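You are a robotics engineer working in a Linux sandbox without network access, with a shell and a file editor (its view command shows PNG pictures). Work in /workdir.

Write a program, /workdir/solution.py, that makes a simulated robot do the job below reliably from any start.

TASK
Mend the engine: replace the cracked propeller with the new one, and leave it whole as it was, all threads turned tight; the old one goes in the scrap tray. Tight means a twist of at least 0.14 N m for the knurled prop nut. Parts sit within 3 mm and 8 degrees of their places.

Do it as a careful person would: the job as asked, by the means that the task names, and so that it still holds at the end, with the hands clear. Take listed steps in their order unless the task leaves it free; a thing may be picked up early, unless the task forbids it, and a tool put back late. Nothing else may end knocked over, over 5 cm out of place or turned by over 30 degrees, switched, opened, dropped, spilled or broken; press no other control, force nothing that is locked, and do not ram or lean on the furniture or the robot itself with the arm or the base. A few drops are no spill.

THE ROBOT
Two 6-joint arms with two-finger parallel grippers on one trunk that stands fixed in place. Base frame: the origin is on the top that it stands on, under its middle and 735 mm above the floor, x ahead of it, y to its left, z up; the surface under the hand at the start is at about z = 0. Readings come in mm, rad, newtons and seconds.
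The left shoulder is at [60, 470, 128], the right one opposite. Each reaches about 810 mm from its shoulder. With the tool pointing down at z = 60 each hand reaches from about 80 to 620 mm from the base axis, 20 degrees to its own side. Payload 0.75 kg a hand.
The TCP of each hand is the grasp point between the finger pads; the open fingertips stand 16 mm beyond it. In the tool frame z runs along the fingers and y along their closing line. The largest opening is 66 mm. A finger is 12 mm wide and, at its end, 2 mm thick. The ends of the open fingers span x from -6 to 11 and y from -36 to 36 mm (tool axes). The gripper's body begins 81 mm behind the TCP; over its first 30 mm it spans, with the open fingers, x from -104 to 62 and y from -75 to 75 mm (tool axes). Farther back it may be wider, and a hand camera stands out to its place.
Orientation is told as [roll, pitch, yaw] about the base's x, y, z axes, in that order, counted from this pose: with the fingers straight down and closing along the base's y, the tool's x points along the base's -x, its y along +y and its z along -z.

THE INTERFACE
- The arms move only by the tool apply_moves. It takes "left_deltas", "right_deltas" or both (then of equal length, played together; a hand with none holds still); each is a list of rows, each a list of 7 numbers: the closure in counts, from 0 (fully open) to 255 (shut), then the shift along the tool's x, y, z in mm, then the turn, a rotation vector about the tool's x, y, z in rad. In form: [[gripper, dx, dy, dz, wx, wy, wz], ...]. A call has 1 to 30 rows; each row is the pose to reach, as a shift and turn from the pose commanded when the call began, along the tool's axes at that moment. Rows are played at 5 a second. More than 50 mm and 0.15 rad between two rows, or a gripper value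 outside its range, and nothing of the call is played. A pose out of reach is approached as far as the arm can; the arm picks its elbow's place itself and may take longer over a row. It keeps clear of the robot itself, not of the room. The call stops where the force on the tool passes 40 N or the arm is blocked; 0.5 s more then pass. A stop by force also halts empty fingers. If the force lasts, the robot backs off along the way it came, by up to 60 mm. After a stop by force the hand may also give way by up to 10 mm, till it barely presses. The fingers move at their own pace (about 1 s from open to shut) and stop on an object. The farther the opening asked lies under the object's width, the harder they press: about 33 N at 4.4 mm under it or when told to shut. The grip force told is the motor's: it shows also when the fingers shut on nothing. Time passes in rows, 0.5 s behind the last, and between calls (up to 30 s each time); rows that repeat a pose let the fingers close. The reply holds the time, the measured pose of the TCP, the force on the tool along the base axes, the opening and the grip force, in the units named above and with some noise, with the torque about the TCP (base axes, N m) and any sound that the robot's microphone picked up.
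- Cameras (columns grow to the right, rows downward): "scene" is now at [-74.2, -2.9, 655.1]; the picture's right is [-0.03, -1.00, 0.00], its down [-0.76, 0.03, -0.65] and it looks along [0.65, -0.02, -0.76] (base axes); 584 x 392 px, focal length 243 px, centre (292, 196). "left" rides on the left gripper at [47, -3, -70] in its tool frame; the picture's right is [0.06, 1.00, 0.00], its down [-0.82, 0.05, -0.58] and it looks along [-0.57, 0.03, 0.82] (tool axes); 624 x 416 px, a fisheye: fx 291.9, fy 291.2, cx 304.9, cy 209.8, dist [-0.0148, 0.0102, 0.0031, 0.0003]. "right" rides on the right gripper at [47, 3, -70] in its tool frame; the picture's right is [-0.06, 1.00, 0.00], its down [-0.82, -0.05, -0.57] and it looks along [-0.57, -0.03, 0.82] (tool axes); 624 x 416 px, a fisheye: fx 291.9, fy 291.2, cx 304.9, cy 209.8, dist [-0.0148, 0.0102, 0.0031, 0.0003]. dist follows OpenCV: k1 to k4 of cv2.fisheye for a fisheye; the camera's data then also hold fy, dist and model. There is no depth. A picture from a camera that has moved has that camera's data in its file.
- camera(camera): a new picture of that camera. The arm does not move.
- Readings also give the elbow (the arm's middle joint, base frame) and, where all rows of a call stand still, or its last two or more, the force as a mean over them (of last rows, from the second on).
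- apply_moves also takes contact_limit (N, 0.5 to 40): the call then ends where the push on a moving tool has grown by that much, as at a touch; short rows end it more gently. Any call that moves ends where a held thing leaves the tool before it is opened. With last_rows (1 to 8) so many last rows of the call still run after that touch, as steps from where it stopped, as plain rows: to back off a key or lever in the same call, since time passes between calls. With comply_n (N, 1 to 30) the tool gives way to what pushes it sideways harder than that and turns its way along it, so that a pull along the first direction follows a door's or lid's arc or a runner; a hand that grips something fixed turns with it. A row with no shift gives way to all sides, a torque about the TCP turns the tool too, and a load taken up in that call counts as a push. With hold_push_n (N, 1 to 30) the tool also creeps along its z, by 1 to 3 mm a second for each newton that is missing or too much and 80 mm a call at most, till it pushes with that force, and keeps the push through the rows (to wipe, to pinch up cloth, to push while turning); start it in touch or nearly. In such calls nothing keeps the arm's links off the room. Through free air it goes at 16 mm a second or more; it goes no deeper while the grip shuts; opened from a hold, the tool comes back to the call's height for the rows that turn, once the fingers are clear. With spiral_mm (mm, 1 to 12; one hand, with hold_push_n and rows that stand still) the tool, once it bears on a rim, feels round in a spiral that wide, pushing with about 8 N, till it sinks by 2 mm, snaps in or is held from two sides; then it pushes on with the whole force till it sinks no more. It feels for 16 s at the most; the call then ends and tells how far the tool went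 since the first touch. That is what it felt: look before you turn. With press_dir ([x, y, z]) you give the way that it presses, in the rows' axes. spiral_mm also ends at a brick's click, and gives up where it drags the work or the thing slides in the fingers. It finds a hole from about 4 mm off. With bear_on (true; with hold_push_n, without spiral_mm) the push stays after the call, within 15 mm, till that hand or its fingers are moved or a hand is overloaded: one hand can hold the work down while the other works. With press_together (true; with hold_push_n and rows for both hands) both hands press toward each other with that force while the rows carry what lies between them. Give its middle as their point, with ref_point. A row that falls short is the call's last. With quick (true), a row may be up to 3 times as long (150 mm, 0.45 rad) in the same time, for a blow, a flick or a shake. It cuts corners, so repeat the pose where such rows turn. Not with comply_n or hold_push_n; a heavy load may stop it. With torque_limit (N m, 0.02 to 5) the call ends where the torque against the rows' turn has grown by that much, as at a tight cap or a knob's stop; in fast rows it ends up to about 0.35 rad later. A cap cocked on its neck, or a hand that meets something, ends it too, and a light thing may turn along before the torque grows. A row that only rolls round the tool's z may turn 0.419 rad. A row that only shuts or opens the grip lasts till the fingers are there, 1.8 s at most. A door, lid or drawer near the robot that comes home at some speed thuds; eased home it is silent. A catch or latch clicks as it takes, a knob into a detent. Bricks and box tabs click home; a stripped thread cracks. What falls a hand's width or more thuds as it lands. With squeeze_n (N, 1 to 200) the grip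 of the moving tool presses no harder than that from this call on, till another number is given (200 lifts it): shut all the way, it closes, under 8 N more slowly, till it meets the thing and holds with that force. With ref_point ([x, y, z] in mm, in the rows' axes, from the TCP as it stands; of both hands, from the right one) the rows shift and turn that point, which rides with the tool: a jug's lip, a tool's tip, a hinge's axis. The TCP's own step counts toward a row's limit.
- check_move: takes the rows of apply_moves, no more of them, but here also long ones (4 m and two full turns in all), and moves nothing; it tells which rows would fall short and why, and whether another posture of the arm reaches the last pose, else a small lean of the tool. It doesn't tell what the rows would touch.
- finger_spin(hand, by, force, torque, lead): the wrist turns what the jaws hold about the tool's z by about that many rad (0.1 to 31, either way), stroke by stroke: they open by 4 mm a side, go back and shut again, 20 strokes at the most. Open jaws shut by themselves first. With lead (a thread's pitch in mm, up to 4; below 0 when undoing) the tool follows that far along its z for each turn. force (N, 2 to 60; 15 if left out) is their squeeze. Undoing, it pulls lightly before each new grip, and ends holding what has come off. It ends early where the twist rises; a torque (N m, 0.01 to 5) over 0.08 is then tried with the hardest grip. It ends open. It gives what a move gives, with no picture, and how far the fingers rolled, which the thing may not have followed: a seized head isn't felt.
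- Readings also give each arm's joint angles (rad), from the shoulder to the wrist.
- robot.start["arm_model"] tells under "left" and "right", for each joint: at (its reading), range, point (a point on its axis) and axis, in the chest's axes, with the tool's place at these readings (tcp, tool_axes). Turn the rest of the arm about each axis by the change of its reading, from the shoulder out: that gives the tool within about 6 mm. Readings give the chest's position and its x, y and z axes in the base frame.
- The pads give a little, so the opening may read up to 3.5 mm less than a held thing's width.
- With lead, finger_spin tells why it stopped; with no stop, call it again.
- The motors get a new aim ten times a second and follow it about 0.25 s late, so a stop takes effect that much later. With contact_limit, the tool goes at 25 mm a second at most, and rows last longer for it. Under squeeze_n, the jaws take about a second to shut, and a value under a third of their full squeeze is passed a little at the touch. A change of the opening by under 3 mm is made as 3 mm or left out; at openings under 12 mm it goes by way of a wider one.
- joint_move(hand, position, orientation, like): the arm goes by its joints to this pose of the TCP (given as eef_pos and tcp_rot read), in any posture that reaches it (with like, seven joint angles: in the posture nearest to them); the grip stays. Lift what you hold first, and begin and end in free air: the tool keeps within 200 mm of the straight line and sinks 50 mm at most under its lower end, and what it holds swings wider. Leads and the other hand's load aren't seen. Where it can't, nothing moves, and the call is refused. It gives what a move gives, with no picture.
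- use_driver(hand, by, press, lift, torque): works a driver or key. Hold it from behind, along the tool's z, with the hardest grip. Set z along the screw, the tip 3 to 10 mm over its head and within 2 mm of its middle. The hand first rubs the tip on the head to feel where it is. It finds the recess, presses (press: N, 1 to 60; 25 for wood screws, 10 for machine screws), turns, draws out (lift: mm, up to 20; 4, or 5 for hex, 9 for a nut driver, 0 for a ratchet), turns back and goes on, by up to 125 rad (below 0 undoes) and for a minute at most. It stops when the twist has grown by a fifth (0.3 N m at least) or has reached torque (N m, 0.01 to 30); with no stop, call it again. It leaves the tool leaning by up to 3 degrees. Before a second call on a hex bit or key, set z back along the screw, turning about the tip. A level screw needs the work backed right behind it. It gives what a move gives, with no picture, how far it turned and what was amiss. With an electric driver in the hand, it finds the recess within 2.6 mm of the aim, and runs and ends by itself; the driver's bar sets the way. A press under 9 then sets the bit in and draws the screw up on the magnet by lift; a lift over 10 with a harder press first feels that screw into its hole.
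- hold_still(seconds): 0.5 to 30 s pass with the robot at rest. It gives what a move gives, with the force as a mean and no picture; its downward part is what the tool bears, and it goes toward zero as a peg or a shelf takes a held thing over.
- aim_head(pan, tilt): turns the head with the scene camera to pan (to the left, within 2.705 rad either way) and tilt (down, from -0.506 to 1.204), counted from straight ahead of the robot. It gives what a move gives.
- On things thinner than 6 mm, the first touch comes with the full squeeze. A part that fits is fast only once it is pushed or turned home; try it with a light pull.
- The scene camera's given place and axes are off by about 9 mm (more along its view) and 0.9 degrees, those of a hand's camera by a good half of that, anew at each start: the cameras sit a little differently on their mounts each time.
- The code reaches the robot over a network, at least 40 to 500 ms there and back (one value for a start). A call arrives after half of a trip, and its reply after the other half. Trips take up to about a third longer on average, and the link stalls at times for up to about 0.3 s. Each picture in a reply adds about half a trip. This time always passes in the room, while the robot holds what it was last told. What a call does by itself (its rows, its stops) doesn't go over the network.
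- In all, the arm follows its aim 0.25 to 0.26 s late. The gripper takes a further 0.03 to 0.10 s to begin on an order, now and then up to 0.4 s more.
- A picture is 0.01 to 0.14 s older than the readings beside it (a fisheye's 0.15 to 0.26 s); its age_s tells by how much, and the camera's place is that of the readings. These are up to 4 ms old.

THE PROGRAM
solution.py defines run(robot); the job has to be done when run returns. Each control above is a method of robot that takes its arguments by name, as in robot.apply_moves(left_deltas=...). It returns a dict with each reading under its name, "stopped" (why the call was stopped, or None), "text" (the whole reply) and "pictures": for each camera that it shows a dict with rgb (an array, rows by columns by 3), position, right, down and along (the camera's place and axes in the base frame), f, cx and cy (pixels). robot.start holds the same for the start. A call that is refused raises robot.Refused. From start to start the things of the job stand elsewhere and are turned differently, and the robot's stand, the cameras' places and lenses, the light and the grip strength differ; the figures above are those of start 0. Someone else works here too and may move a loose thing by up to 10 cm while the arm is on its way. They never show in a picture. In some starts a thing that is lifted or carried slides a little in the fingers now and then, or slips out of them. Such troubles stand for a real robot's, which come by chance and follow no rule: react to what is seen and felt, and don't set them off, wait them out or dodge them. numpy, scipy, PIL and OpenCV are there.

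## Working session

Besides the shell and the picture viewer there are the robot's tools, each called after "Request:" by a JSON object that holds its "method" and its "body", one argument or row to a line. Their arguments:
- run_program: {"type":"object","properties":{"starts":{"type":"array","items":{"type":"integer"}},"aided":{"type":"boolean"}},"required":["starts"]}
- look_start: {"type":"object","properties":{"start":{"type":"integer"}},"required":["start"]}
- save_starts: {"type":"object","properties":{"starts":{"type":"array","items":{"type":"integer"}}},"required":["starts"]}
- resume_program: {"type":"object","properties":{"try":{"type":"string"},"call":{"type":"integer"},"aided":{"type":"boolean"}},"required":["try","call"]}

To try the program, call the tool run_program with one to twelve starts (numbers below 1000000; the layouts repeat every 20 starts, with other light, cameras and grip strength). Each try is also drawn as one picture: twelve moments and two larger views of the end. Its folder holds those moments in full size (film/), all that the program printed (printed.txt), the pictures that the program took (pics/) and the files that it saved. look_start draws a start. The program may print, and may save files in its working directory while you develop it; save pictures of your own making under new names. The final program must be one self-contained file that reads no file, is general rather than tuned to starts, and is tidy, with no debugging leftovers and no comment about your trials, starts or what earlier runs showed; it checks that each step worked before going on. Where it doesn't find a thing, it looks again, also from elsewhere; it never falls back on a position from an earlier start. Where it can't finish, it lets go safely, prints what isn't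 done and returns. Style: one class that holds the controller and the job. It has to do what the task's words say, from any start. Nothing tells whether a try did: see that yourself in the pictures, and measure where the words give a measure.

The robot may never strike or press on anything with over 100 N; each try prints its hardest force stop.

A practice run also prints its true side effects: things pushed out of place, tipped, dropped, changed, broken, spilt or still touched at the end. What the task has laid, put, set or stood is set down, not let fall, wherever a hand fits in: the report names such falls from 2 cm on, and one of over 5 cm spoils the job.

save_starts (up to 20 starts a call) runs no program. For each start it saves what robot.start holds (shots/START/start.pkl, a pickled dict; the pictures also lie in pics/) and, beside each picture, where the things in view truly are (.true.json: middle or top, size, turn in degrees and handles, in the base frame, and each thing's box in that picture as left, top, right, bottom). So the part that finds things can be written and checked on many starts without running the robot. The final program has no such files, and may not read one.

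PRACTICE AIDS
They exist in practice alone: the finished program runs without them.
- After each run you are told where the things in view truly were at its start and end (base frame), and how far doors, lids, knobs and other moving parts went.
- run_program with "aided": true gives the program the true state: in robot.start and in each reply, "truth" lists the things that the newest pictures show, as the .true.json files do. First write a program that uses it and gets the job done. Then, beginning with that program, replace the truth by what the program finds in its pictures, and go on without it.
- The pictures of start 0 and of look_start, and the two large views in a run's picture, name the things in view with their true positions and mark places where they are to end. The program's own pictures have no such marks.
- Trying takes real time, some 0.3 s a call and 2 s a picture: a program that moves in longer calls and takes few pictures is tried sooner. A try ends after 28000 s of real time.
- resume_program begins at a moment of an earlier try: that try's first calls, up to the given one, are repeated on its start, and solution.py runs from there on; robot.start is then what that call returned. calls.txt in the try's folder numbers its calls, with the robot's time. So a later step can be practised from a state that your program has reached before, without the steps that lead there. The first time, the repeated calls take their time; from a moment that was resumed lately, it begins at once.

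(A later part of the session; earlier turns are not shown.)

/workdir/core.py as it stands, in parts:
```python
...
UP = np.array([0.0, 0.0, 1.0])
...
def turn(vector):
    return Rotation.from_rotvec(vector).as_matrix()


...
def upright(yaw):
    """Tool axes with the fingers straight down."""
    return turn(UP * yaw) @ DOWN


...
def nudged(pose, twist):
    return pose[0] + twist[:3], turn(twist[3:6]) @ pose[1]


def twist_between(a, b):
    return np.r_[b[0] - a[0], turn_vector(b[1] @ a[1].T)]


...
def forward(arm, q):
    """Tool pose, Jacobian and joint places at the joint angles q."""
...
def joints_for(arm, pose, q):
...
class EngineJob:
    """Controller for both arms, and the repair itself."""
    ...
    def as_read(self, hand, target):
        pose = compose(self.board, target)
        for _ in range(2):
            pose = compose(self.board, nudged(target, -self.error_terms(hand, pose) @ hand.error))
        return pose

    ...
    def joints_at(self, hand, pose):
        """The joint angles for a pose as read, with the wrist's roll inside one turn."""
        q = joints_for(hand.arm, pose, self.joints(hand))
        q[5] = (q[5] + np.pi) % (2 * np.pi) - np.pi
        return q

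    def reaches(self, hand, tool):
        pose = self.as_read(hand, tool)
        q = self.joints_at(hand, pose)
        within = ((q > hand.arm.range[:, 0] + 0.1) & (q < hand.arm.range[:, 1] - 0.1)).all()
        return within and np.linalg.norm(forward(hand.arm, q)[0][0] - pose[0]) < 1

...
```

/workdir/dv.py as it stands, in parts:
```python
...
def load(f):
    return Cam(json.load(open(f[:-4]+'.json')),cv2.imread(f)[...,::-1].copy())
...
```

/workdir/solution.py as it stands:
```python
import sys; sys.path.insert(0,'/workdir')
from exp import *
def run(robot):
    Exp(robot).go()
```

```bash
cd /workdir && cat exp.py && cat dev.py && cat drv.sh pl.sh vw.py mont.py ed.py && ls
```

```text
from dev import *
import glob
def which(start):
    for f in glob.glob('/workdir/shots/1??/start.pkl'):
        s=pickle.load(open(f,'rb'))
        if np.allclose(s['pictures']['scene']['position'],start['pictures']['scene']['position'],atol=0.02) and np.allclose(s['pictures']['right']['position'],start['pictures']['right']['position'],atol=0.3): return int(f.split('/')[-2])
class Exp(Dev):
    force=None
    def grips(s,hand,part):
        W=super().grips(hand,part)
        if s.force is not None and not part.mounted:
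            side,height=part.grasp; a=s.force
            return [(a,np.array([side,0,11.])-a.T@(UP*max(height,5.5)))]
        return W
    def displace(s,part,spot):
        """Leave the part at spot while the job believes it at its old place."""
        h=s.right; old=part.pose
        part.pose=(np.r_[spot,12.],np.eye(3)); a=s.grips(h,part)[0][0]; part.pose=old
        lean=np.arcsin(-a[2,0]); s.force=leaning(0,lean)
        if abs(s.force[2,0]-a[2,0])>.01: s.force=leaning(0,-lean)
        s.take(h,part); s.force=None
        def goal():
            r=a@h.hold[1].T; return np.r_[spot,12.],turn(UP*np.arctan2(r[1,0],r[0,0]))
        s.carry(h,goal(),40); s.see_held(h,s.look(h)); s.set_down(h,goal()); s.release(h); s.draw_back(h)
        part.pose=old; say('  DISPLACED',spot)
    def steps(s):
        S=EngineJob.steps(s); n=which(s.robot.start); r=s.right; out=S[:3]
        plan=PLAN[n]
        if isinstance(plan,dict): out=S; s.drops=plan
        else:
            for spot in plan:
                out+=[('displace',lambda spot=spot:s.displace(s.nut,spot)),('on',lambda:s.bring(r,s.nut,s.slip_on)),('off',lambda:s.bring(r,s.nut,s.park))]
            out=out[:-1]
        def wrap(i,t,f):
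            def g(): say('== s%d #%d'%(i,s.robot.n),t); f()
            return g
        return [(t,wrap(i,t,f)) for i,(t,f) in enumerate(out)]
    drops={}
    def steer(s,hand,point,goal,axes,rise,gain=0.5):
        super().steer(hand,point,goal,axes,rise,gain)
        if hand.holding and s.drops.get(hand.holding.name):
            way,low,high=s.drops[hand.holding.name][0]; z=s.held_pose(hand)[0][2]
            if rise*way>0 and low<z<high:
                s.drops[hand.holding.name].pop(0); say('  DROP',hand.holding.name,z)
                w=min(66,hand.holding.width+10); g=int(255*(1-w/66))
                s.robot.apply_moves(**{hand.name+'_deltas':[[g,0,0,0,0,0,0]]*3})
                s.now=s.robot.apply_moves(**{hand.name+'_deltas':[[g,0,0,-12,0,0,0],[g,0,0,-25,0,0,0]]+[[g,0,0,-(70 if hand.holding is s.cone else 35),0,0,0]]*3})
                hand.command=s.reading(hand); s.send(hand,np.zeros((6,6)))
PLAN={100:[(0,-142),(-25,-190),(-40,-320)],101:[(-30,-160),(20,-150),(-25,-265)],102:[(-100,-215),(-35,-240),(0,-170)],
      104:[(-95,-185),(25,-330),(-20,-215)],112:[(0,-142),(-30,-175),(-100,-220)],120:[(-25,-145),(15,-195),(110,-240)],
      105:{'spinner cone':[(1,112,125)],'washer':[(1,124,136),(1,16,30)],'prop nut':[(1,136,141),(1,16,30)]},
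      106:{'cracked propeller':[(1,113,125)],'new propeller':[(1,23,33)],'spinner cone':[(-1,18,30),(1,18,30)]},
      107:{'cracked propeller':[(-1,25,45)],'new propeller':[(-1,120,136)],'washer':[(-1,20,40),(-1,128,139)],'prop nut':[(-1,20,40)]},
      108:{'new propeller':[(1,32,50)],'spinner cone':[(-1,112,126)]},
      109:{'washer':[(1,146,160)]},110:{'prop nut':[(1,146,160)]}}
import re,sys,pickle,os,time,traceback
sys.path.insert(0,'/workdir')
from core import *
import core
np.set_printoptions(suppress=True,precision=1,linewidth=200)
OUT=[]
def say(*a): OUT.append(' '.join(str(x) for x in a))
def ps(p): return 'None' if p is None else '%s y%.1f'%(p[0],np.degrees(yaw_of(p)))
class Spy:
    def __init__(s,robot,n=0): s._r=robot; s.n=n; s.start=robot.start; s.Refused=robot.Refused; s.log=[]; s.B=None; s.last={}
    def __getattr__(s,k):
        f=getattr(s._r,k)
        def g(**a):
            o=f(**a); s.n+=1
            s.log.append((s.n,k,a,{x:y for x,y in o.items() if x not in('pictures','truth')}))
            extra=[l for l in o['text'].split('\n') if not l.startswith(('left','right','chest','head','clock'))]
            try:
                if o.get('truth'): s.truth(o['truth'])
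            except Exception as e: say('truth?',repr(e),str(o['truth'])[:200])
            if k!='camera' and (extra or o['stopped']): say('  !! #%d'%s.n,o['stopped'],extra)
            return o
        return g
    def truth(s,T):
        T=T['things'] if isinstance(T,dict) else T
        for t in T:
            if t['name']=='teal project board': s.B=np.array(t['centre'][:2]+[0])
        for t in T:
            if 'centre' in t and s.B is not None and not re.search('board|leaflet',t['name']):
                v=np.r_[t['centre'][:2]-s.B[:2],t['foot_top_z'][0],t['yaw']+90,t['tilt']]
                if t['name'] not in s.last or np.abs(v-s.last[t['name']]).max()>1.5:
                    s.last[t['name']]=v; say('  TRUE #%d'%s.n,t['name'],v)
class Dev(EngineJob):
    def __init__(s,robot,resume=None):
        s.first=0
        if resume:
            s.__dict__.update(pickle.load(open('/workdir/runs/'+resume+'.pkl','rb'))); s.robot=Spy(robot,s.ncall)
        else: super().__init__(Spy(robot))
        s.views=[]
    def mark(s,name):
        s.ncall=s.robot.n
        pickle.dump({k:v for k,v in s.__dict__.items() if k not in('robot','views')},open(name+'.pkl','wb'))
    def steps(s):
        begun=set()
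        def wrap(i,t,f):
            def g():
                if i not in begun:
                    begun.add(i); s.first=i; s.now={k:v for k,v in s.now.items() if k not in('pictures','truth')}; s.mark('s%d'%i); say('== s%d #%d t%.0f'%(i,s.robot.n,s.now['clock']),t)
                f()
            return g
        return [(t,wrap(i,t,f)) for i,(t,f) in enumerate(super().steps())][s.first:]
    def locate(s,hand,view):
        v=super().locate(hand,view)
        s.views.append(Record(**{k:x for k,x in vars(v).items() if k not in('masks','mat_layers')},hand=hand.name,n=s.robot.n,now={k:x for k,x in s.now.items() if k!='pictures'},
            holding=hand.holding and hand.holding.name,hold=hand.hold,stand=s.stand.pose))
        say(f'  view{len(s.views)-1} #{s.robot.n} {hand.name[0]} sup{v.support} sur',v.surprise[:3],'tool',v.tool[0])
        return v
    def see(s,part,view):
        r=super().see(part,view); say('   see',part.name,r,ps(part.pose),'| stand '+ps(s.stand.pose) if part.mounted else ''); return r
    def see_held(s,hand,view):
        r=super().see_held(hand,view); p=s.held_pose(hand)
        say('   held',hand.hold[0],'world',ps(p),'tilt',np.degrees(p[1][:2,2]),'' if r else 'UNSEEN'); return r
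    def send(s,hand,rows,**o):
        try: return super().send(hand,rows,**o)
        finally:
            p=s.true_pose(hand); h=p[0]+p[1]@hand.hold[0] if hand.holding else p[0]
            say('      #%d'%s.robot.n,hand.name[0],h,'cz%.0f'%(hand.command[0][2]-s.reading(hand)[0][2]),'Fz',s.now[hand.name+'_force'][2],'Tz',s.twist(hand),'op',s.opening(hand),o or '')
    def lower(s,*a,**k):
        r=super().lower(*a,**k); say('   lower',r,s.point_of(a[0],a[1]),'goal',a[2],'drag %.1f'%a[0].drag); return r
    def attempt(s,step):
        def g():
            try: step()
            except Setback as e: say('  SETBACK',e); raise
        super().attempt(g)
    def feel_for_shaft(s,hand):
        say('  FEEL'); super().feel_for_shaft(hand)
    def draw_up(s,hand,f):
        r=super().draw_up(hand,f); say('   draw_up',r,'friction',f); return r
    def go(s):
        t=time.time()
        try: s.run()
        except Exception: say(traceback.format_exc()); print(traceback.format_exc()[-600:])
        finally:
            say('== end #%d t%.0f real %.0f'%(s.robot.n,s.now['clock'],time.time()-t))
            open('dev.txt','w').write('\n'.join(OUT)+'\n'); OUT.clear()
            pickle.dump(s.views,open('views.pkl','wb')); pickle.dump(s.robot.log,open('log.pkl','wb'))
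#!/bin/bash
# drv.sh [resume mark] : make solution.py a dev driver
if [ -n "$1" ]; then R=",'$1'"; fi
cat > /workdir/solution.py <<X
import sys; sys.path.insert(0,'/workdir')
from dev import *
def run(robot):
    Dev(robot$R).go()
X
#!/bin/bash
# pl.sh RUN [step regex] [all]: compact dev log
d=$(ls -d /workdir/runs/$(printf %03d ${1%%:*})_start${1#*:})
awk -v s="^== s(${2:-[0-9]+}) " '/^== /{on=($0~s)||($0~/^== end/)} on' $d/dev.txt | if [ -n "$3" ]; then cat; else grep -v '^      #'; fi | sed 's/  */ /g; s/\[ /[/g; s/ \]/]/g' | cut -c1-150
import sys
from dev import *
from mont import mont
def views(run):
    import glob
    r,_,st=str(run).partition(':')
    return pickle.load(open(glob.glob(f'/workdir/runs/{int(r):03d}_start{st or "*"}/views.pkl')[0],'rb'))
def img(v,g=0.8,label=None):
    im=np.ascontiguousarray(np.uint8(255*(v.rgb[::-1,::-1,::-1]/255.)**g))
    return im
def rect(v,c,z,half=40,res=5,g=0.7):
    a=np.arange(-half*res,half*res+1)/res
    X,Yy=np.meshgrid(a,-a)
    P=np.stack([c[0]+X,c[1]+Yy,np.full_like(X,z)],-1)
    im=sample(v.rgb,project(v,P))
    return np.ascontiguousarray(np.uint8(255*(im[...,::-1]/255.)**g))
def ring(im,r,half=40,res=5,col=(0,255,0),c=(0,0)):
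    for t in np.arange(0,6.28,0.2): cv2.circle(im,(int(round((half+c[0]+r*np.cos(t))*res)),int(round((half-c[1]-r*np.sin(t))*res))),1,col,-1)
    return im
if __name__=='__main__':
    V=views(sys.argv[1]); ids=eval(sys.argv[2]); sc=float(sys.argv[3]) if len(sys.argv)>3 else 1
    crop=eval(sys.argv[4]) if len(sys.argv)>4 else (0,0,624,416)
    ims=[]
    for i in ids:
        im=np.ascontiguousarray(img(V[i])[crop[1]:crop[3],crop[0]:crop[2]]); im=cv2.resize(im,None,fx=sc,fy=sc,interpolation=cv2.INTER_CUBIC if sc>1 else cv2.INTER_AREA); cv2.putText(im,str(i),(3,16),0,0.6,(0,255,255),2); ims.append(im)
    mont(ims,max(1,min(len(ims),1400//ims[0].shape[1])))
import sys,cv2,numpy as np,glob
def mont(files,cols=2,scale=1.0,rot=True,out='/tmp/m.png',crop=None):
    ims=[]
    for f in files:
        im=cv2.imread(f) if isinstance(f,str) else f
        if isinstance(f,str) and rot and ('left' in f or 'right' in f): im=cv2.rotate(im,cv2.ROTATE_180)
        if crop: im=im[crop[1]:crop[3],crop[0]:crop[2]]
        im=cv2.resize(im,None,fx=scale,fy=scale,interpolation=cv2.INTER_CUBIC if scale>1 else cv2.INTER_AREA)
        if isinstance(f,str): cv2.putText(im,f.split('/')[-1][:-4],(3,14),0,0.5,(0,255,255),1)
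        ims.append(im)
    H=max(i.shape[0] for i in ims);W=max(i.shape[1] for i in ims)
    ims=[cv2.copyMakeBorder(i,0,H-i.shape[0],0,W-i.shape[1],0) for i in ims]
    while len(ims)%cols: ims.append(ims[0]*0)
    cv2.imwrite(out,np.vstack([np.hstack(ims[i:i+cols]) for i in range(0,len(ims),cols)]))
if __name__=='__main__':
    import argparse
    a=argparse.ArgumentParser();a.add_argument('f',nargs='+');a.add_argument('-c',type=int,default=2);a.add_argument('-s',type=float,default=1);a.add_argument('-n',action='store_true');a.add_argument('-o',default='/tmp/m.png');a.add_argument('-x',type=int,nargs=4)
    a=a.parse_args();mont(a.f,a.c,a.s,not a.n,a.o,a.x)
class Ed:
    def __init__(s,f='/workdir/core.py'): s.f=f; s.s=open(f).read()
    def __call__(s,a,b,n=1):
        assert s.s.count(a)==n,(a,s.s.count(a)); s.s=s.s.replace(a,b)
    def between(s,a,b,new):
        assert s.s.count(a)==1,(a,s.s.count(a)); i=s.s.index(a); j=s.s.index(b,i); s.s=s.s[:i]+new+s.s[j:]
    def save(s): open(s.f,'w').write(s.s)
__pycache__
cal.py
core.py
core_v1.py
core_v2.py
core_v3.py
core_v4.py
core_v5.py
dctl.py
dev.py
dev_list.py
dev_v1.py
dpose.py
drv.sh
dv.py
ed.py
exp.py
first.py
forces.py
fp.py
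gripmap.py
jumps.py
mont.py
pics
pl.sh
pv.py
reg.py
runs
shots
slides.py
solution.py
spots.py
start0
summ.py
t1.py
t10.py
t11.py
t12.py
t13.py
t14.py
t15.py
t16.py
t17.py
t18.py
t19.py
t2.py
t20.py
t21.py
t22.py
t23.py
t3.py
t4.py
t5.py
t6.py
t7.py
t8.py
t9.py
tray.py
vw.py
wb.npy
wb.py
wb2.py
```

```bash
cd /workdir && cp core.py solution.py && cat fp.py reg.py summ.py
```

```text
# global search on all views: list finds that are far from every true place of that thing
from vw import *
import glob,re
from multiprocessing import Pool
def one(d):
    V=pickle.load(open(d+'/views.pkl','rb')); st=pickle.load(open('shots/0/start.pkl','rb'))
    class R: start=st; Refused=Exception
    J=EngineJob(R); P={p.name:p for p in J.parts+[J.stand,J.tray]}; out=[]
    L=open(d+'/dev.txt').read().split('\n'); T={}; at={}
    for l in L:
        m=re.match(r'\s*TRUE #(\d+) (.*) \[(.*)\]',l)
        if m: T[m[2]]=np.array(m[3].split(),float)
        m=re.match(r'  view(\d+)',l)
        if m: at[int(m[1])]=dict(T)
    G={h:white_balance([v for v in V if v.hand==h][0].rgb) for h in ('left','right')}
    names={'engine':'engine stand','washer':'prop washer','prop nut':'knurled prop nut'}
    for i,v in list(enumerate(V))[2::int(sys.argv[3])]:
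        if not v.sure: continue
        v=Record(**{k:x for k,x in vars(v).items() if k not in('tints','soft')}); v.hidden=None
        v.rgb=np.uint8(np.clip(v.rgb*G[v.hand]+.5,0,255))
        if v.holding: v.hidden=hidden_by(v,P[v.holding],compose(v.tool,v.hold))
        for name in sys.argv[2].split(','):
            if name==v.holding: continue
            part=P[name]; t=at[i].get(names.get(name,name)); cone=at[i].get('spinner cone')
            for p in P.values(): p.pose=None; p.mounted=False
            J.cone.mounted=cone is not None and abs(cone[2]-106)<3
            if part is not J.stand: J.stand.pose=v.stand
            if J.see(part,v):
                ts=[at[i].get(n) for n in('new propeller','cracked propeller')] if 'prop' in name and 'nut' not in name else [t]
                e=min(np.hypot(*(part.pose[0]-t[:3])[:2]) if t is not None else 99 for t in ts)
                out.append((name,d[5:],i,e,ps(part.pose),t))
    return out
if __name__=='__main__':
    D=[d for r in sys.argv[1].split(',') for d in sorted(glob.glob('runs/%03d_*'%int(r)))]
    D=[d for d in D if d[5:] not in('023_start16','024_start36')]
    with Pool(2) as p: O=sum(p.map(one,D),[])
    for name in sys.argv[2].split(','):
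        o=[x for x in O if x[0]==name]; bad=[x for x in o if x[3]>6]
        print(name,'found',len(o),'wrong',len(bad))
        for x in bad[:6]: print('   ',*x[1:3],*x[4:])
# offline regression: re-run see() on saved views with the present code; compare with the logged result
from vw import *
import glob,re
from multiprocessing import Pool
def one(d):
    V=pickle.load(open(d+'/views.pkl','rb')); st=pickle.load(open('shots/0/start.pkl','rb'))
    class R: start=st; Refused=Exception
    J=EngineJob(R); P={p.name:p for p in J.parts+[J.stand,J.tray]}; out=[]
    L=open(d+'/dev.txt').read().split('\n'); step=''; i=None
    G={h:white_balance([v for v in V if v.hand==h][0].rgb) for h in ('left','right')}
    for l in L:
        if l.startswith('=='): step=l.split()[1]
        m=re.match(r'  view(\d+)',l)
        if m: i=int(m[1])
        m=re.match(r'   see (.*) (True|False) (?:\[(.*?)\] y(\S+)|None) ?(\| stand)?',l)
        if m and m[1] in sys.argv[2].split(','):
            v=V[i]; v=Record(**{k:x for k,x in vars(v).items() if k not in('tints','soft')}); v.hidden=None
            v.rgb=np.uint8(np.clip(v.rgb*G[v.hand]+.5,0,255))
            if v.holding: v.hidden=hidden_by(v,P[v.holding],compose(v.tool,v.hold))
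            part=P[m[1]]; J.stand.pose=v.stand; J.cone.mounted=step in('s0','s1') or (step=='s9' and not v.holding and m[5]!=None)
            part.mounted=bool(m[5]); old=m[3] and np.array(m[3].split(),float)
            if part is J.tray: part.pose=(np.array([90,205.,12]),np.eye(3)) if v.holding else None
            elif part is not J.stand: part.pose=None if old is None else (old+[2,-2,0]*np.array(not m[5]),turn(UP*np.radians(float(m[4]))))
            r=J.see(part,v)
            dev=np.abs(part.pose[0]-old).max() if r and old is not None else 0
            out.append((d[5:],step,i,m[1],v.holding,m[2]=='True',r,dev,ps(part.pose)))
    return out
if __name__=='__main__':
    D=[d for r in sys.argv[1].split(',') for d in sorted(glob.glob('runs/%03d_*'%int(r)))]
    with Pool(2) as p: O=sum(p.map(one,D),[])
    pickle.dump(O,open('/tmp/reg.pkl','wb'))
    from collections import Counter
    for k,c in sorted(Counter((o[3],str(o[4]),o[5],o[6],bool(o[7]>1)) for o in O).items()): print(k,c)
import sys,glob,re
for d in sorted(glob.glob('/workdir/runs/%03d_*'%int(sys.argv[1])),key=lambda d:int(d.split('start')[1])):
    try: L=open(d+'/dev.txt').read().split('\n')
    except: print(d,'no log'); continue
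    out=[]; st=''; last=''
    for l in L:
        m=re.search(r'(?:stand|see engine True) \[\s*(\S+)\s+(\S+)\s+\S+\s*\] y(\S+)',l)
        if m: st=tuple(map(float,m.groups()))
        if l.startswith('=='):
            if st and (not last or max(abs(a-b) for a,b in zip(st,last))>1.5): out.append('(%.0f,%.0f,%.0f°)'%st); last=st
            out.append(l.split()[1] if 'end' not in l else l[3:])
        elif 'FEEL' in l: out.append('FEEL')
        elif 'SETBACK' in l: out.append('<'+l.strip()[8:60]+'>')
        elif '!!' in l and not re.search('pop|snap|torque grew',l): out.append(re.sub(' +',' ',l)[3:70])
        elif re.search(r'see .* False',l): out.append('miss:'+l.split()[1]+l.split()[2][:4])
    print(d.split('start')[1]+':',' '.join(out)[:int(sys.argv[2]) if len(sys.argv)>2 else 600])
```

Request:
{"method": "run_program", "body": {
  "starts": [200,201]
}}

```text
start 200: the program ran to its end; ended at 950 s after 732 calls; force stops 0; side effects: none; picture: runs/030_start200/film.png
truly, at the start (base frame, mm): engine stand middle [327.0, -10.0, 77.0], turned -89.0 degrees; new propeller middle [442.0, -229.0, 26.0], turned -89.0 degrees; spinner cone middle [329.0, -10.0, 140.0], turned -89.0 degrees; cracked propeller middle [329.0, -10.0, 115.0], turned -89.0 degrees; scrap tray top [457.0, 196.0, 16.0], turned -89.0 degrees; scrap tray middle [457.0, 196.0, 23.0], turned -89.0 degrees; teal project board middle [369.0, -10.0, 14.0], turned -89.0 degrees; engine leaflet middle [646.0, -109.0, 133.0], turned -90.0 degrees
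truly, at the end (base frame, mm): engine stand middle [323.0, -20.0, 77.0], turned -93.0 degrees; new propeller middle [325.0, -21.0, 115.0], turned -93.0 degrees; spinner cone middle [325.0, -20.0, 140.0], turned -92.0 degrees; cracked propeller middle [454.0, 197.0, 22.0], turned -88.0 degrees; scrap tray top [451.0, 197.0, 16.0], turned -89.0 degrees; scrap tray middle [451.0, 197.0, 23.0], turned -89.0 degrees; teal project board middle [369.0, -10.0, 14.0], turned -89.0 degrees; engine leaflet middle [646.0, -109.0, 133.0], turned -90.0 degrees; drone prop middle [296.0, 709.0, 219.0], turned -7.0 degrees
The engine is mended.

start 201: the program ran to its end; ended at 960 s after 780 calls; force stops 0; side effects: none; picture: runs/030_start201/film.png
truly, at the start (base frame, mm): engine stand middle [328.0, -20.0, 77.0], turned -90.0 degrees; new propeller middle [440.0, -240.0, 26.0], turned -90.0 degrees; spinner cone middle [330.0, -20.0, 140.0], turned -90.0 degrees; cracked propeller middle [330.0, -20.0, 115.0], turned -90.0 degrees; scrap tray top [460.0, 185.0, 16.0], turned -90.0 degrees; scrap tray middle [460.0, 185.0, 23.0], turned -90.0 degrees; teal project board middle [370.0, -20.0, 14.0], turned -90.0 degrees; engine leaflet middle [641.0, -49.0, 133.0], turned -89.0 degrees
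truly, at the end (base frame, mm): engine stand middle [323.0, -30.0, 77.0], turned -92.0 degrees; new propeller middle [325.0, -29.0, 115.0], turned -91.0 degrees; spinner cone middle [325.0, -30.0, 140.0], turned -92.0 degrees; cracked propeller middle [463.0, 187.0, 22.0], turned -91.0 degrees; scrap tray top [462.0, 186.0, 16.0], turned -91.0 degrees; scrap tray middle [462.0, 186.0, 23.0], turned -91.0 degrees; teal project board middle [370.0, -20.0, 14.0], turned -90.0 degrees; engine leaflet middle [641.0, -49.0, 133.0], turned -89.0 degrees
The engine is mended.
```

View /workdir/runs/030_start200/film.png

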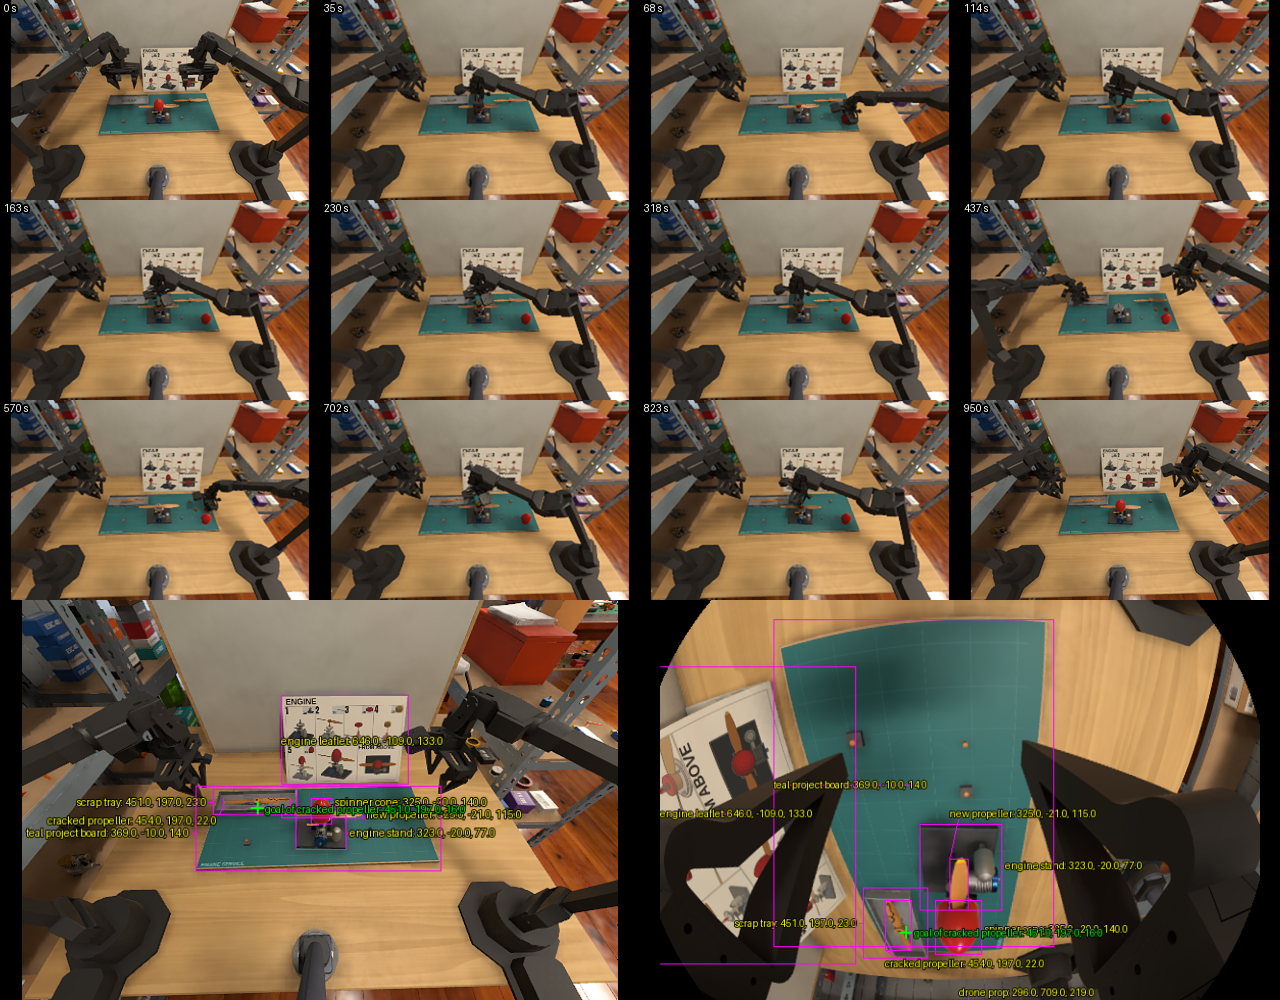

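```bash
cd /workdir; ls runs/030_start200 runs/030_start200/film
```

```text
runs/030_start200:
calls.txt
film
film.png
pics
printed.txt
solution.py

runs/030_start200/film:
00_0s.png
01_35s.png
02_68s.png
03_114s.png
04_163s.png
05_230s.png
06_318s.png
07_437s.png
08_570s.png
09_702s.png
10_823s.png
11_950s.png
```

```bash
cd /workdir; ./pl.sh 29:105 1 all | sed -n 18,62p; echo; for s in 113 114 115 116; do ls -d runs/028_start* | head -0; done; for d in $(ls -d runs/028_start* | head -12); do s=${d##*start}; echo -n "$s: "; ./pl.sh 28:$s 1 all | awk '/op 5[3-6]/{c++; if(c<=8) {for(i=1;i<=NF;i++) if($i=="Fz") f=$(i+1); z=$5; printf "%s/%s ", z, f}} /pop/{printf "POP "}'; echo; done
```

```text
 #21 r [-40.7 1.3 131.2] cz9 Fz 1.6 Tz 0.0 op 66.0 
 #22 r [-40.5 1.4 130.2] cz8 Fz 1.4 Tz -0.01 op 66.0 
 #23 r [-39.9 1.3 128.9] cz8 Fz 1.2 Tz -0.04 op 66.0 
 #24 r [-39.7 1.3 127.1] cz8 Fz 1.5 Tz 0.01 op 66.0 
 lower True [-39.6 -0.6 105.6] goal [-40. -0.5 105.6] drag 2.5
 #25 r [-39.9 1.4 127.] cz8 Fz 2.1 Tz -0.02 op 54.9 
 #26 r [-40.2 -1. 105.7] cz13 Fz -12.6 Tz -0.01 op 54.9 
 TRUE #27 engine stand [-43. -3. 12. 1. 0.]
 TRUE #27 spinner cone [-41. -3. 106. 0. 0.]
 TRUE #27 cracked propeller [-41. -3. 109. 1. 0.]
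 #27 r [-41.6 -3.2 106.2] cz17 Fz -20.8 Tz 0.06 op 54.9 
 TRUE #28 engine stand [-43. -3. 14. 0. 0.]
 TRUE #28 spinner cone [-41. -3. 108. 0. 0.]
 TRUE #28 cracked propeller [-41. -3. 111. 0. 0.]
 #28 r [-41.5 -3.3 108.2] cz20 Fz -23.1 Tz 0.03 op 54.9 
 TRUE #29 engine stand [-42. -1. 17. 0. 0.]
 TRUE #29 spinner cone [-40. -2. 112. 0. 0.]
 TRUE #29 cracked propeller [-40. -2. 114. 0. 0.]
 #29 r [-40.2 -2.5 112.1] cz21 Fz -23.8 Tz 0.01 op 54.9 
 DROP spinner cone 112.06347176598135
 TRUE #30 engine stand [-42. -1. 12. 0. 0.]
 TRUE #30 spinner cone [-40. -1. 106. 0. 0.]
 TRUE #30 cracked propeller [-40. -1. 109. 1. 0.]
 #32 r [-39.5 1.7 226.] cz-0 Fz -5.6 Tz 0.06 op 0.0 
 SETBACK the spinner cone slipped out of the fingers
 #33 r [-40. 2.1 225.7] cz0 Fz 1.6 Tz -0.01 op 12.1 
== s1 #33 take the spinner cone off
 #34 r [-39.3 2.3 224.3] cz2 Fz -1.5 Tz 0.04 op 66.0 
 view6 #35 r sup71 sur [-0. 0.2 0.4] tool [-39.4 2.4 224.7]
 see spinner cone True [-39.7 -1.9 105.6] y-0.1 | stand [-39.7 -1.9 12.] y-0.1
 #36 r [-39.4 2.5 224.8] cz2 Fz -2.9 Tz 0.03 op 66.0 
 #37 r [-39.7 2. 194.2] cz6 Fz 4.3 Tz 0.01 op 66.0 
 view7 #38 r sup72 sur [0. -0.3 -0.9] tool [-39.7 1.6 193.3]
 see spinner cone True [-39.6 -1.9 105.7] y0.5 | stand [-39.7 -2. 12.] y0.5
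 #39 r [-39.6 1.7 178.3] cz14 Fz 4.2 Tz -0.04 op 66.0 
 #40 r [-40. 1.3 171.3] cz14 Fz 3.8 Tz -0.02 op 66.0 
 #41 r [-39.7 1.4 165.2] cz13 Fz 4.5 Tz 0.0 op 66.0 
 #42 r [-39.6 0.2 160.1] cz11 Fz -3.4 Tz -0.03 op 66.0 
 #43 r [-39.7 0. 152.8] cz11 Fz 3.4 Tz -0.03 op 66.0 
 #44 r [-39.8 -0.1 145.5] cz13 Fz 2.3 Tz -0.02 op 66.0 
 #45 r [-39.6 -0.2 143.2] cz12 Fz 1.1 Tz 0.0 op 66.0 
 #46 r [-39.8 -0.6 139.2] cz13 Fz 0.8 Tz -0.02 op 66.0 
 #47 r [-39.6 -0.3 138.9] cz11 Fz 2.3 Tz -0.05 op 66.0 
 #48 r [-39.5 -0.1 137.4] cz11 Fz 1.9 Tz -0.02 op 66.0 
 #49 r [-39.5 -0.2 135.4] cz11 Fz 2.5 Tz -0.01 op 66.0 

103: 126.1]/-0.8 105.]/-10.0 POP 108.1]/-4.0 111.5]/-4.0 116.2]/-3.6 120.7]/-5.2 124.7]/-5.7 128.9]/-4.7 
117: 126.2]/8.2 105.4]/-1.8 105.4]/-11.1 105.5]/-13.9 POP 111.8]/-2.7 115.1]/-3.8 121.6]/-1.7 124.8]/-3.2 
122: 126.6]/1.5 105.1]/-6.7 105.6]/-8.5 POP 107.9]/-3.9 111.2]/-4.0 115.9]/-4.4 120.2]/-4.3 122.6]/-4.8 
131: 124.9]/8.9 105.2]/-0.8 105.6]/-11.7 105.7]/-15.6 POP 115.6]/-4.3 117.8]/-4.1 123.4]/-5.0 127.5]/-4.6 
132: 124.9]/5.5 105.]/-5.0 105.]/-10.2 POP 110.8]/-2.2 114.]/-3.5 119.2]/-3.9 121.9]/-3.9 126.4]/-4.4 
135: 126.]/5.6 105.3]/-4.9 105.4]/-10.0 POP 108.1]/-3.5 109.7]/-5.7 112.1]/-5.5 117.1]/-4.7 121.7]/-5.3 
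136: 125.6]/-0.5 105.5]/-13.5 POP 112.8]/-4.1 117.1]/-3.9 124.4]/-3.8 131.3]/-4.0 137.9]/-4.5 142.6]/-4.6 
138: 127.6]/4.4 105.4]/-10.1 POP 109.4]/-3.6 117.8]/-5.2 126.5]/-4.7 129.9]/-5.1 132.8]/-4.7 141.2]/-5.1 
140: 127.2]/-0.6 POP 111.4]/-2.6 117.8]/-3.6 123.6]/-3.6 130.1]/-3.2 136.4]/-4.3 141.]/-4.0 150.9]/-5.0 
149: 127.8]/-0.2 POP 111.2]/-4.2 114.3]/-4.4 121.5]/-4.0 127.2]/-3.6 129.6]/-4.3 137.5]/-3.7 144.5]/-5.1 
152: 125.6]/4.5 105.7]/-5.7 106.]/-10.0 106.4]/-14.7 106.6]/-19.2 POP 116.1]/-3.8 122.1]/-3.9 125.4]/-4.1 
156: 125.7]/-0.4 POP 108.4]/-4.6 117.]/-4.4 120.4]/-2.7 125.3]/-3.7 135.1]/-4.4 141.1]/-3.8 143.9]/-4.2 
```

```bash
cd /workdir && cat > t24.py <<'E'
import glob,re,numpy as np,collections
D=collections.defaultdict(list)
for d in sorted(glob.glob('runs/02[489]_*')):
    L=open(d+'/dev.txt').read().split('\n'); step='';drag=0;state=0
    for l in L:
        if l.startswith('=='): step=l.split()[1]; state=0; z0=None
        m=re.search(r'lower .* drag (\S+)',l)
        if m: drag=float(m[1])
        m=re.match(r'\s+#(\d+) (\w) \[(.*)\] cz(\S+) Fz (\S+) Tz (\S+) op (\S+)',l)
        if m and step in('s1','s2','s3','s4'):
            z=float(m[3].split()[2]); F=float(m[5]); op=float(m[7])
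            w,seat={'s1':(56,106),'s2':(23,134),'s3':(29,121),'s4':(25,109)}[step]
            if -6.5<op-w<1.5 and state<3:
                if abs(z-seat)<2.9 and state==0: z0=z
                elif z0 is not None and seat+3<z<seat+(12 if step!='s2' else 9): state+=1; D[step].append((-F,-F-drag,d[5:]))
for k,v in D.items():
    a=np.array([x[:2] for x in v]); print(k,len(v),np.percentile(a[:,0],[5,50,95,100]),np.percentile(a[:,1],[5,50,95,100]),sorted(v)[-3:])
E
python t24.py
cat > t25.py <<'E'
from dev import *
st=pickle.load(open('shots/0/start.pkl','rb'))
class R: start=st; Refused=Exception
J=EngineJob(R); h=J.left; np.set_printoptions(precision=2)
print(h.arm.range.T)
for B in((324,-81),(374,-81),(374,-10),(324,-10)):
  J.board=(np.r_[B,0.],np.eye(3))
  for az in(125,140,155):
    for flip in(0,1):
      axes=turn(UP*np.radians(az-90))@turn([-0.87,0,0])@upright(np.pi*flip)
      out=[]
      for back in(0,110):
        tip=np.array([-62,38,23.])-axes[:,2]*back; tool=(tip-axes[:,2]*16,axes)
        q=J.joints_at(h,J.as_read(h,tool)); out+=[J.reaches(h,tool),q,forward(h.arm,q)[2][4].round()]
      if B in((324,-81),(374,-10)): print(B,az,flip,axes[:,2],axes[:,0],*out)
E
python t25.py
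```

```text
s1 60 [ 2.89   4.3   22.335 23.8  ] [-0.115  1.5   19.835 21.3  ] [(23.0, 20.5, '029_start105'), (23.6, 21.1, '029_start105'), (23.8, 21.3, '029_start105')]
s2 19 [3.48 4.7  6.41 6.5 ] [0.55 1.9  3.42 3.6 ] [(6.3, 3.4, '028_start152'), (6.4, 3.2, '028_start135'), (6.5, 3.6, '024_start23')]
s3 39 [2.89 4.3  5.93 6.5 ] [0.27 1.7  3.34 3.9 ] [(5.9, 3.3000000000000003, '024_start27'), (6.2, 3.7, '028_start136'), (6.5, 3.9, '024_start27')]
s4 86 [-2.225  3.7    5.275  6.   ] [-5.2   0.6   2.45  2.8 ] [(5.7, 2.6, '024_start22'), (5.8, 2.5, '024_start20'), (6.0, 2.5, '029_start109')]
[[-3.05 -1.82  0.03 -3.05 -1.83 -3.05]
 [ 3.05  1.22  3.11  3.05  2.2   3.05]]
(324, -81) 125 0 [ 0.44 -0.63 -0.64] [-0.82 -0.57  0.  ] True [ 1.29  0.44  1.92 -1.79  0.26 -2.69] [167.  92. 162.] False [ 1.38  0.08  2.18 -1.38  0.32 -3.06] [119. 161. 233.]
(324, -81) 125 1 [ 0.44 -0.63 -0.64] [0.82 0.57 0.  ] True [ 1.29  0.44  1.92 -1.79  0.26  0.45] [167.  92. 162.] True [ 1.38  0.08  2.18 -1.38  0.33  0.08] [119. 161. 233.]
(324, -81) 140 0 [ 0.59 -0.49 -0.64] [-0.64 -0.77  0.  ] True [ 1.39  0.49  1.83 -1.42  0.51 -2.83] [136.  63. 162.] False [ 1.54  0.18  2.03 -1.21  0.65 -2.96] [ 71. 117. 233.]
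(324, -81) 140 1 [ 0.59 -0.49 -0.64] [0.64 0.77 0.  ] True [ 1.39  0.49  1.83 -1.42  0.52  0.31] [136.  63. 162.] True [ 1.54  0.18  2.03 -1.21  0.65  0.18] [ 71. 117. 233.]
(324, -81) 155 0 [ 0.69 -0.32 -0.64] [-0.42 -0.91  0.  ] True [ 1.45  0.57  1.68 -1.2   0.77 -2.84] [113.  27. 162.] True [ 1.63  0.33  1.8  -1.06  0.95 -2.89] [ 36.  62. 233.]
(324, -81) 155 1 [ 0.69 -0.32 -0.64] [0.42 0.91 0.  ] True [ 1.45  0.57  1.68 -1.2   0.77  0.31] [113.  27. 162.] True [ 1.63  0.33  1.8  -1.06  0.95  0.25] [ 36.  62. 233.]
(374, -10) 125 0 [ 0.44 -0.63 -0.64] [-0.82 -0.57  0.  ] True [ 1.1   0.33  2.12  0.55 -0.2   1.12] [218. 163. 162.] True [ 1.14 -0.08  2.37 -1.67  0.14 -2.92] [169. 232. 233.]
(374, -10) 125 1 [ 0.44 -0.63 -0.64] [0.82 0.57 0.  ] True [ 1.1   0.33  2.12 -2.59  0.2   1.11] [217. 163. 162.] True [ 1.14 -0.08  2.37 -1.67  0.14  0.22] [169. 232. 233.]
(374, -10) 140 0 [ 0.59 -0.49 -0.64] [-0.64 -0.77  0.  ] True [ 1.21  0.36  2.06 -1.77  0.39 -2.58] [186. 134. 162.] True [ 1.36  0.    2.28 -1.36  0.5  -2.91] [121. 188. 233.]
(374, -10) 140 1 [ 0.59 -0.49 -0.64] [0.64 0.77 0.  ] True [ 1.21  0.36  2.06 -1.77  0.4   0.56] [186. 134. 162.] True [ 1.36  0.    2.28 -1.36  0.5   0.23] [121. 188. 233.]
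(374, -10) 155 0 [ 0.69 -0.32 -0.64] [-0.42 -0.91  0.  ] True [ 1.3   0.42  1.95 -1.41  0.63 -2.69] [163.  98. 162.] True [ 1.49  0.14  2.09 -1.17  0.81 -2.84] [ 86. 133. 233.]
(374, -10) 155 1 [ 0.69 -0.32 -0.64] [0.42 0.91 0.  ] True [ 1.3   0.42  1.95 -1.41  0.63  0.45] [163.  98. 162.] True [ 1.49  0.14  2.09 -1.17  0.81  0.31] [ 86. 133. 233.]
```

```bash
cd /workdir && cat > t25.py <<'E'
from dev import *
st=pickle.load(open('shots/0/start.pkl','rb'))
class R: start=st; Refused=Exception
J=EngineJob(R); h=J.left; np.set_printoptions(precision=2)
def path(q,a,b,n=40):
    tw=twist_between(a,b); Q=[]
    for s in np.linspace(0,1,n):
        q=joints_for(h.arm,J.as_read(h,nudged(a,tw*s)),q); Q.append(q)
    return np.array(Q)
for B in((324,-81),(374,-81),(374,-10),(324,-10)):
  J.board=(np.r_[B,0.],np.eye(3))
  for az in(140,148):
      axes=turn(UP*np.radians(az-90))@turn([-0.82,0,0])@upright(np.pi)
      rest=(np.array([-50,280,240.]),upright(np.pi/2)); q=J.joints_at(h,J.as_read(h,rest))
      P=np.array([-62,38,23.])-axes[:,2]*16
      W=[rest,(np.array([-50,280,240.]),upright(0)),(P+[-20,150,110],axes),(P+[-10,30,25],axes),(P,axes)]
      if sys.argv[1]=='d': del W[1]
      print(B,az)
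      for a,b in zip(W,W[1:]):
        Q=path(q,a,b); q=Q[-1]; print('  ',q,Q[:,3:].min(0),Q[:,3:].max(0),forward(h.arm,q)[2][4].round())
E
python t25.py d | head -16; python t25.py v | head -20
```

```text
(324, -81) 140
   [ 1.34 -0.16  2.27 -0.99  0.55  6.1 ] [-0.99  0.44  2.47] [0.26 1.6  6.1 ] [121. 208. 280.]
   [ 1.39  0.35  1.92 -1.25  0.51  6.43] [-1.25  0.51  6.1 ] [-0.99  0.55  6.43] [131.  88. 195.]
   [ 1.38  0.48  1.8  -1.26  0.5   6.44] [-1.26  0.5   6.43] [-1.25  0.51  6.44] [141.  58. 170.]
(324, -81) 148
   [ 1.4  -0.11  2.22 -1.01  0.7   6.25] [-1.01  0.51  2.47] [0.21 1.6  6.25] [108. 191. 280.]
   [ 1.43  0.39  1.86 -1.17  0.65  6.47] [-1.17  0.65  6.25] [-1.01  0.7   6.47] [118.  71. 195.]
   [ 1.41  0.52  1.73 -1.18  0.64  6.47] [-1.18  0.64  6.47] [-1.17  0.65  6.47] [128.  41. 170.]
(374, -81) 140
   [ 1.17 -0.11  2.22 -0.91  0.43  5.91] [-0.91  0.37  2.37] [0.32 1.62 5.91] [171. 208. 280.]
   [ 1.26  0.38  1.87 -1.22  0.43  6.31] [-1.22  0.42  5.91] [-0.91  0.43  6.31] [181.  88. 195.]
   [ 1.26  0.51  1.74 -1.23  0.43  6.32] [-1.23  0.43  6.31] [-1.22  0.43  6.32] [191.  58. 170.]
(374, -81) 148
   [ 1.23 -0.07  2.17 -0.99  0.58  6.12] [-0.99  0.44  2.37] [0.27 1.62 6.12] [158. 191. 280.]
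   [ 1.31  0.42  1.81 -1.16  0.57  6.37] [-1.16  0.56  6.12] [-0.99  0.58  6.37] [168.  71. 195.]
   [ 1.3   0.55  1.68 -1.16  0.57  6.37] [-1.17  0.57  6.37] [-1.16  0.57  6.38] [178.  41. 170.]
(324, -81) 140
   [ 0.9  -0.05  1.59  0.    1.6   0.9 ] [0.  1.6 0.9] [0.   1.6  2.47] [274. 199. 440.]
   [ 1.34 -0.16  2.27 -0.99  0.55 -0.18] [-0.99  0.55 -0.18] [0.  1.6 0.9] [121. 208. 280.]
   [ 1.39  0.35  1.92 -1.25  0.51  0.14] [-1.25  0.51 -0.18] [-0.99  0.55  0.14] [131.  88. 195.]
   [ 1.38  0.48  1.8  -1.26  0.5   0.15] [-1.26  0.5   0.14] [-1.25  0.51  0.16] [141.  58. 170.]
(324, -81) 148
   [ 0.9  -0.05  1.59  0.    1.6   0.9 ] [0.  1.6 0.9] [0.   1.6  2.47] [274. 199. 440.]
   [ 1.4  -0.11  2.22 -1.01  0.7  -0.03] [-1.01  0.7  -0.03] [0.  1.6 0.9] [108. 191. 280.]
   [ 1.43  0.39  1.86 -1.17  0.65  0.19] [-1.17  0.65 -0.03] [-1.01  0.7   0.19] [118.  71. 195.]
   [ 1.41  0.52  1.73 -1.18  0.64  0.18] [-1.18  0.64  0.18] [-1.17  0.65  0.19] [128.  41. 170.]
(374, -81) 140
   [0.8  0.06 1.45 0.   1.63 0.8 ] [0.   1.62 0.8 ] [0.   1.63 2.37] [324. 199. 440.]
   [ 1.17 -0.11  2.22 -0.91  0.43 -0.37] [-0.91  0.43 -0.37] [0.   1.63 0.8 ] [171. 208. 280.]
   [ 1.26  0.38  1.87 -1.22  0.43  0.03] [-1.22  0.42 -0.37] [-0.91  0.43  0.03] [181.  88. 195.]
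   [ 1.26  0.51  1.74 -1.23  0.43  0.04] [-1.23  0.43  0.03] [-1.22  0.43  0.04] [191.  58. 170.]
(374, -81) 148
   [0.8  0.06 1.45 0.   1.63 0.8 ] [0.   1.62 0.8 ] [0.   1.63 2.37] [324. 199. 440.]
   [ 1.23 -0.07  2.17 -0.99  0.58 -0.17] [-0.99  0.58 -0.17] [0.   1.63 0.8 ] [158. 191. 280.]
   [ 1.31  0.42  1.81 -1.16  0.57  0.09] [-1.16  0.56 -0.17] [-0.99  0.58  0.09] [168.  71. 195.]
   [ 1.3   0.55  1.68 -1.16  0.57  0.09] [-1.17  0.57  0.09] [-1.16  0.57  0.09] [178.  41. 170.]
```

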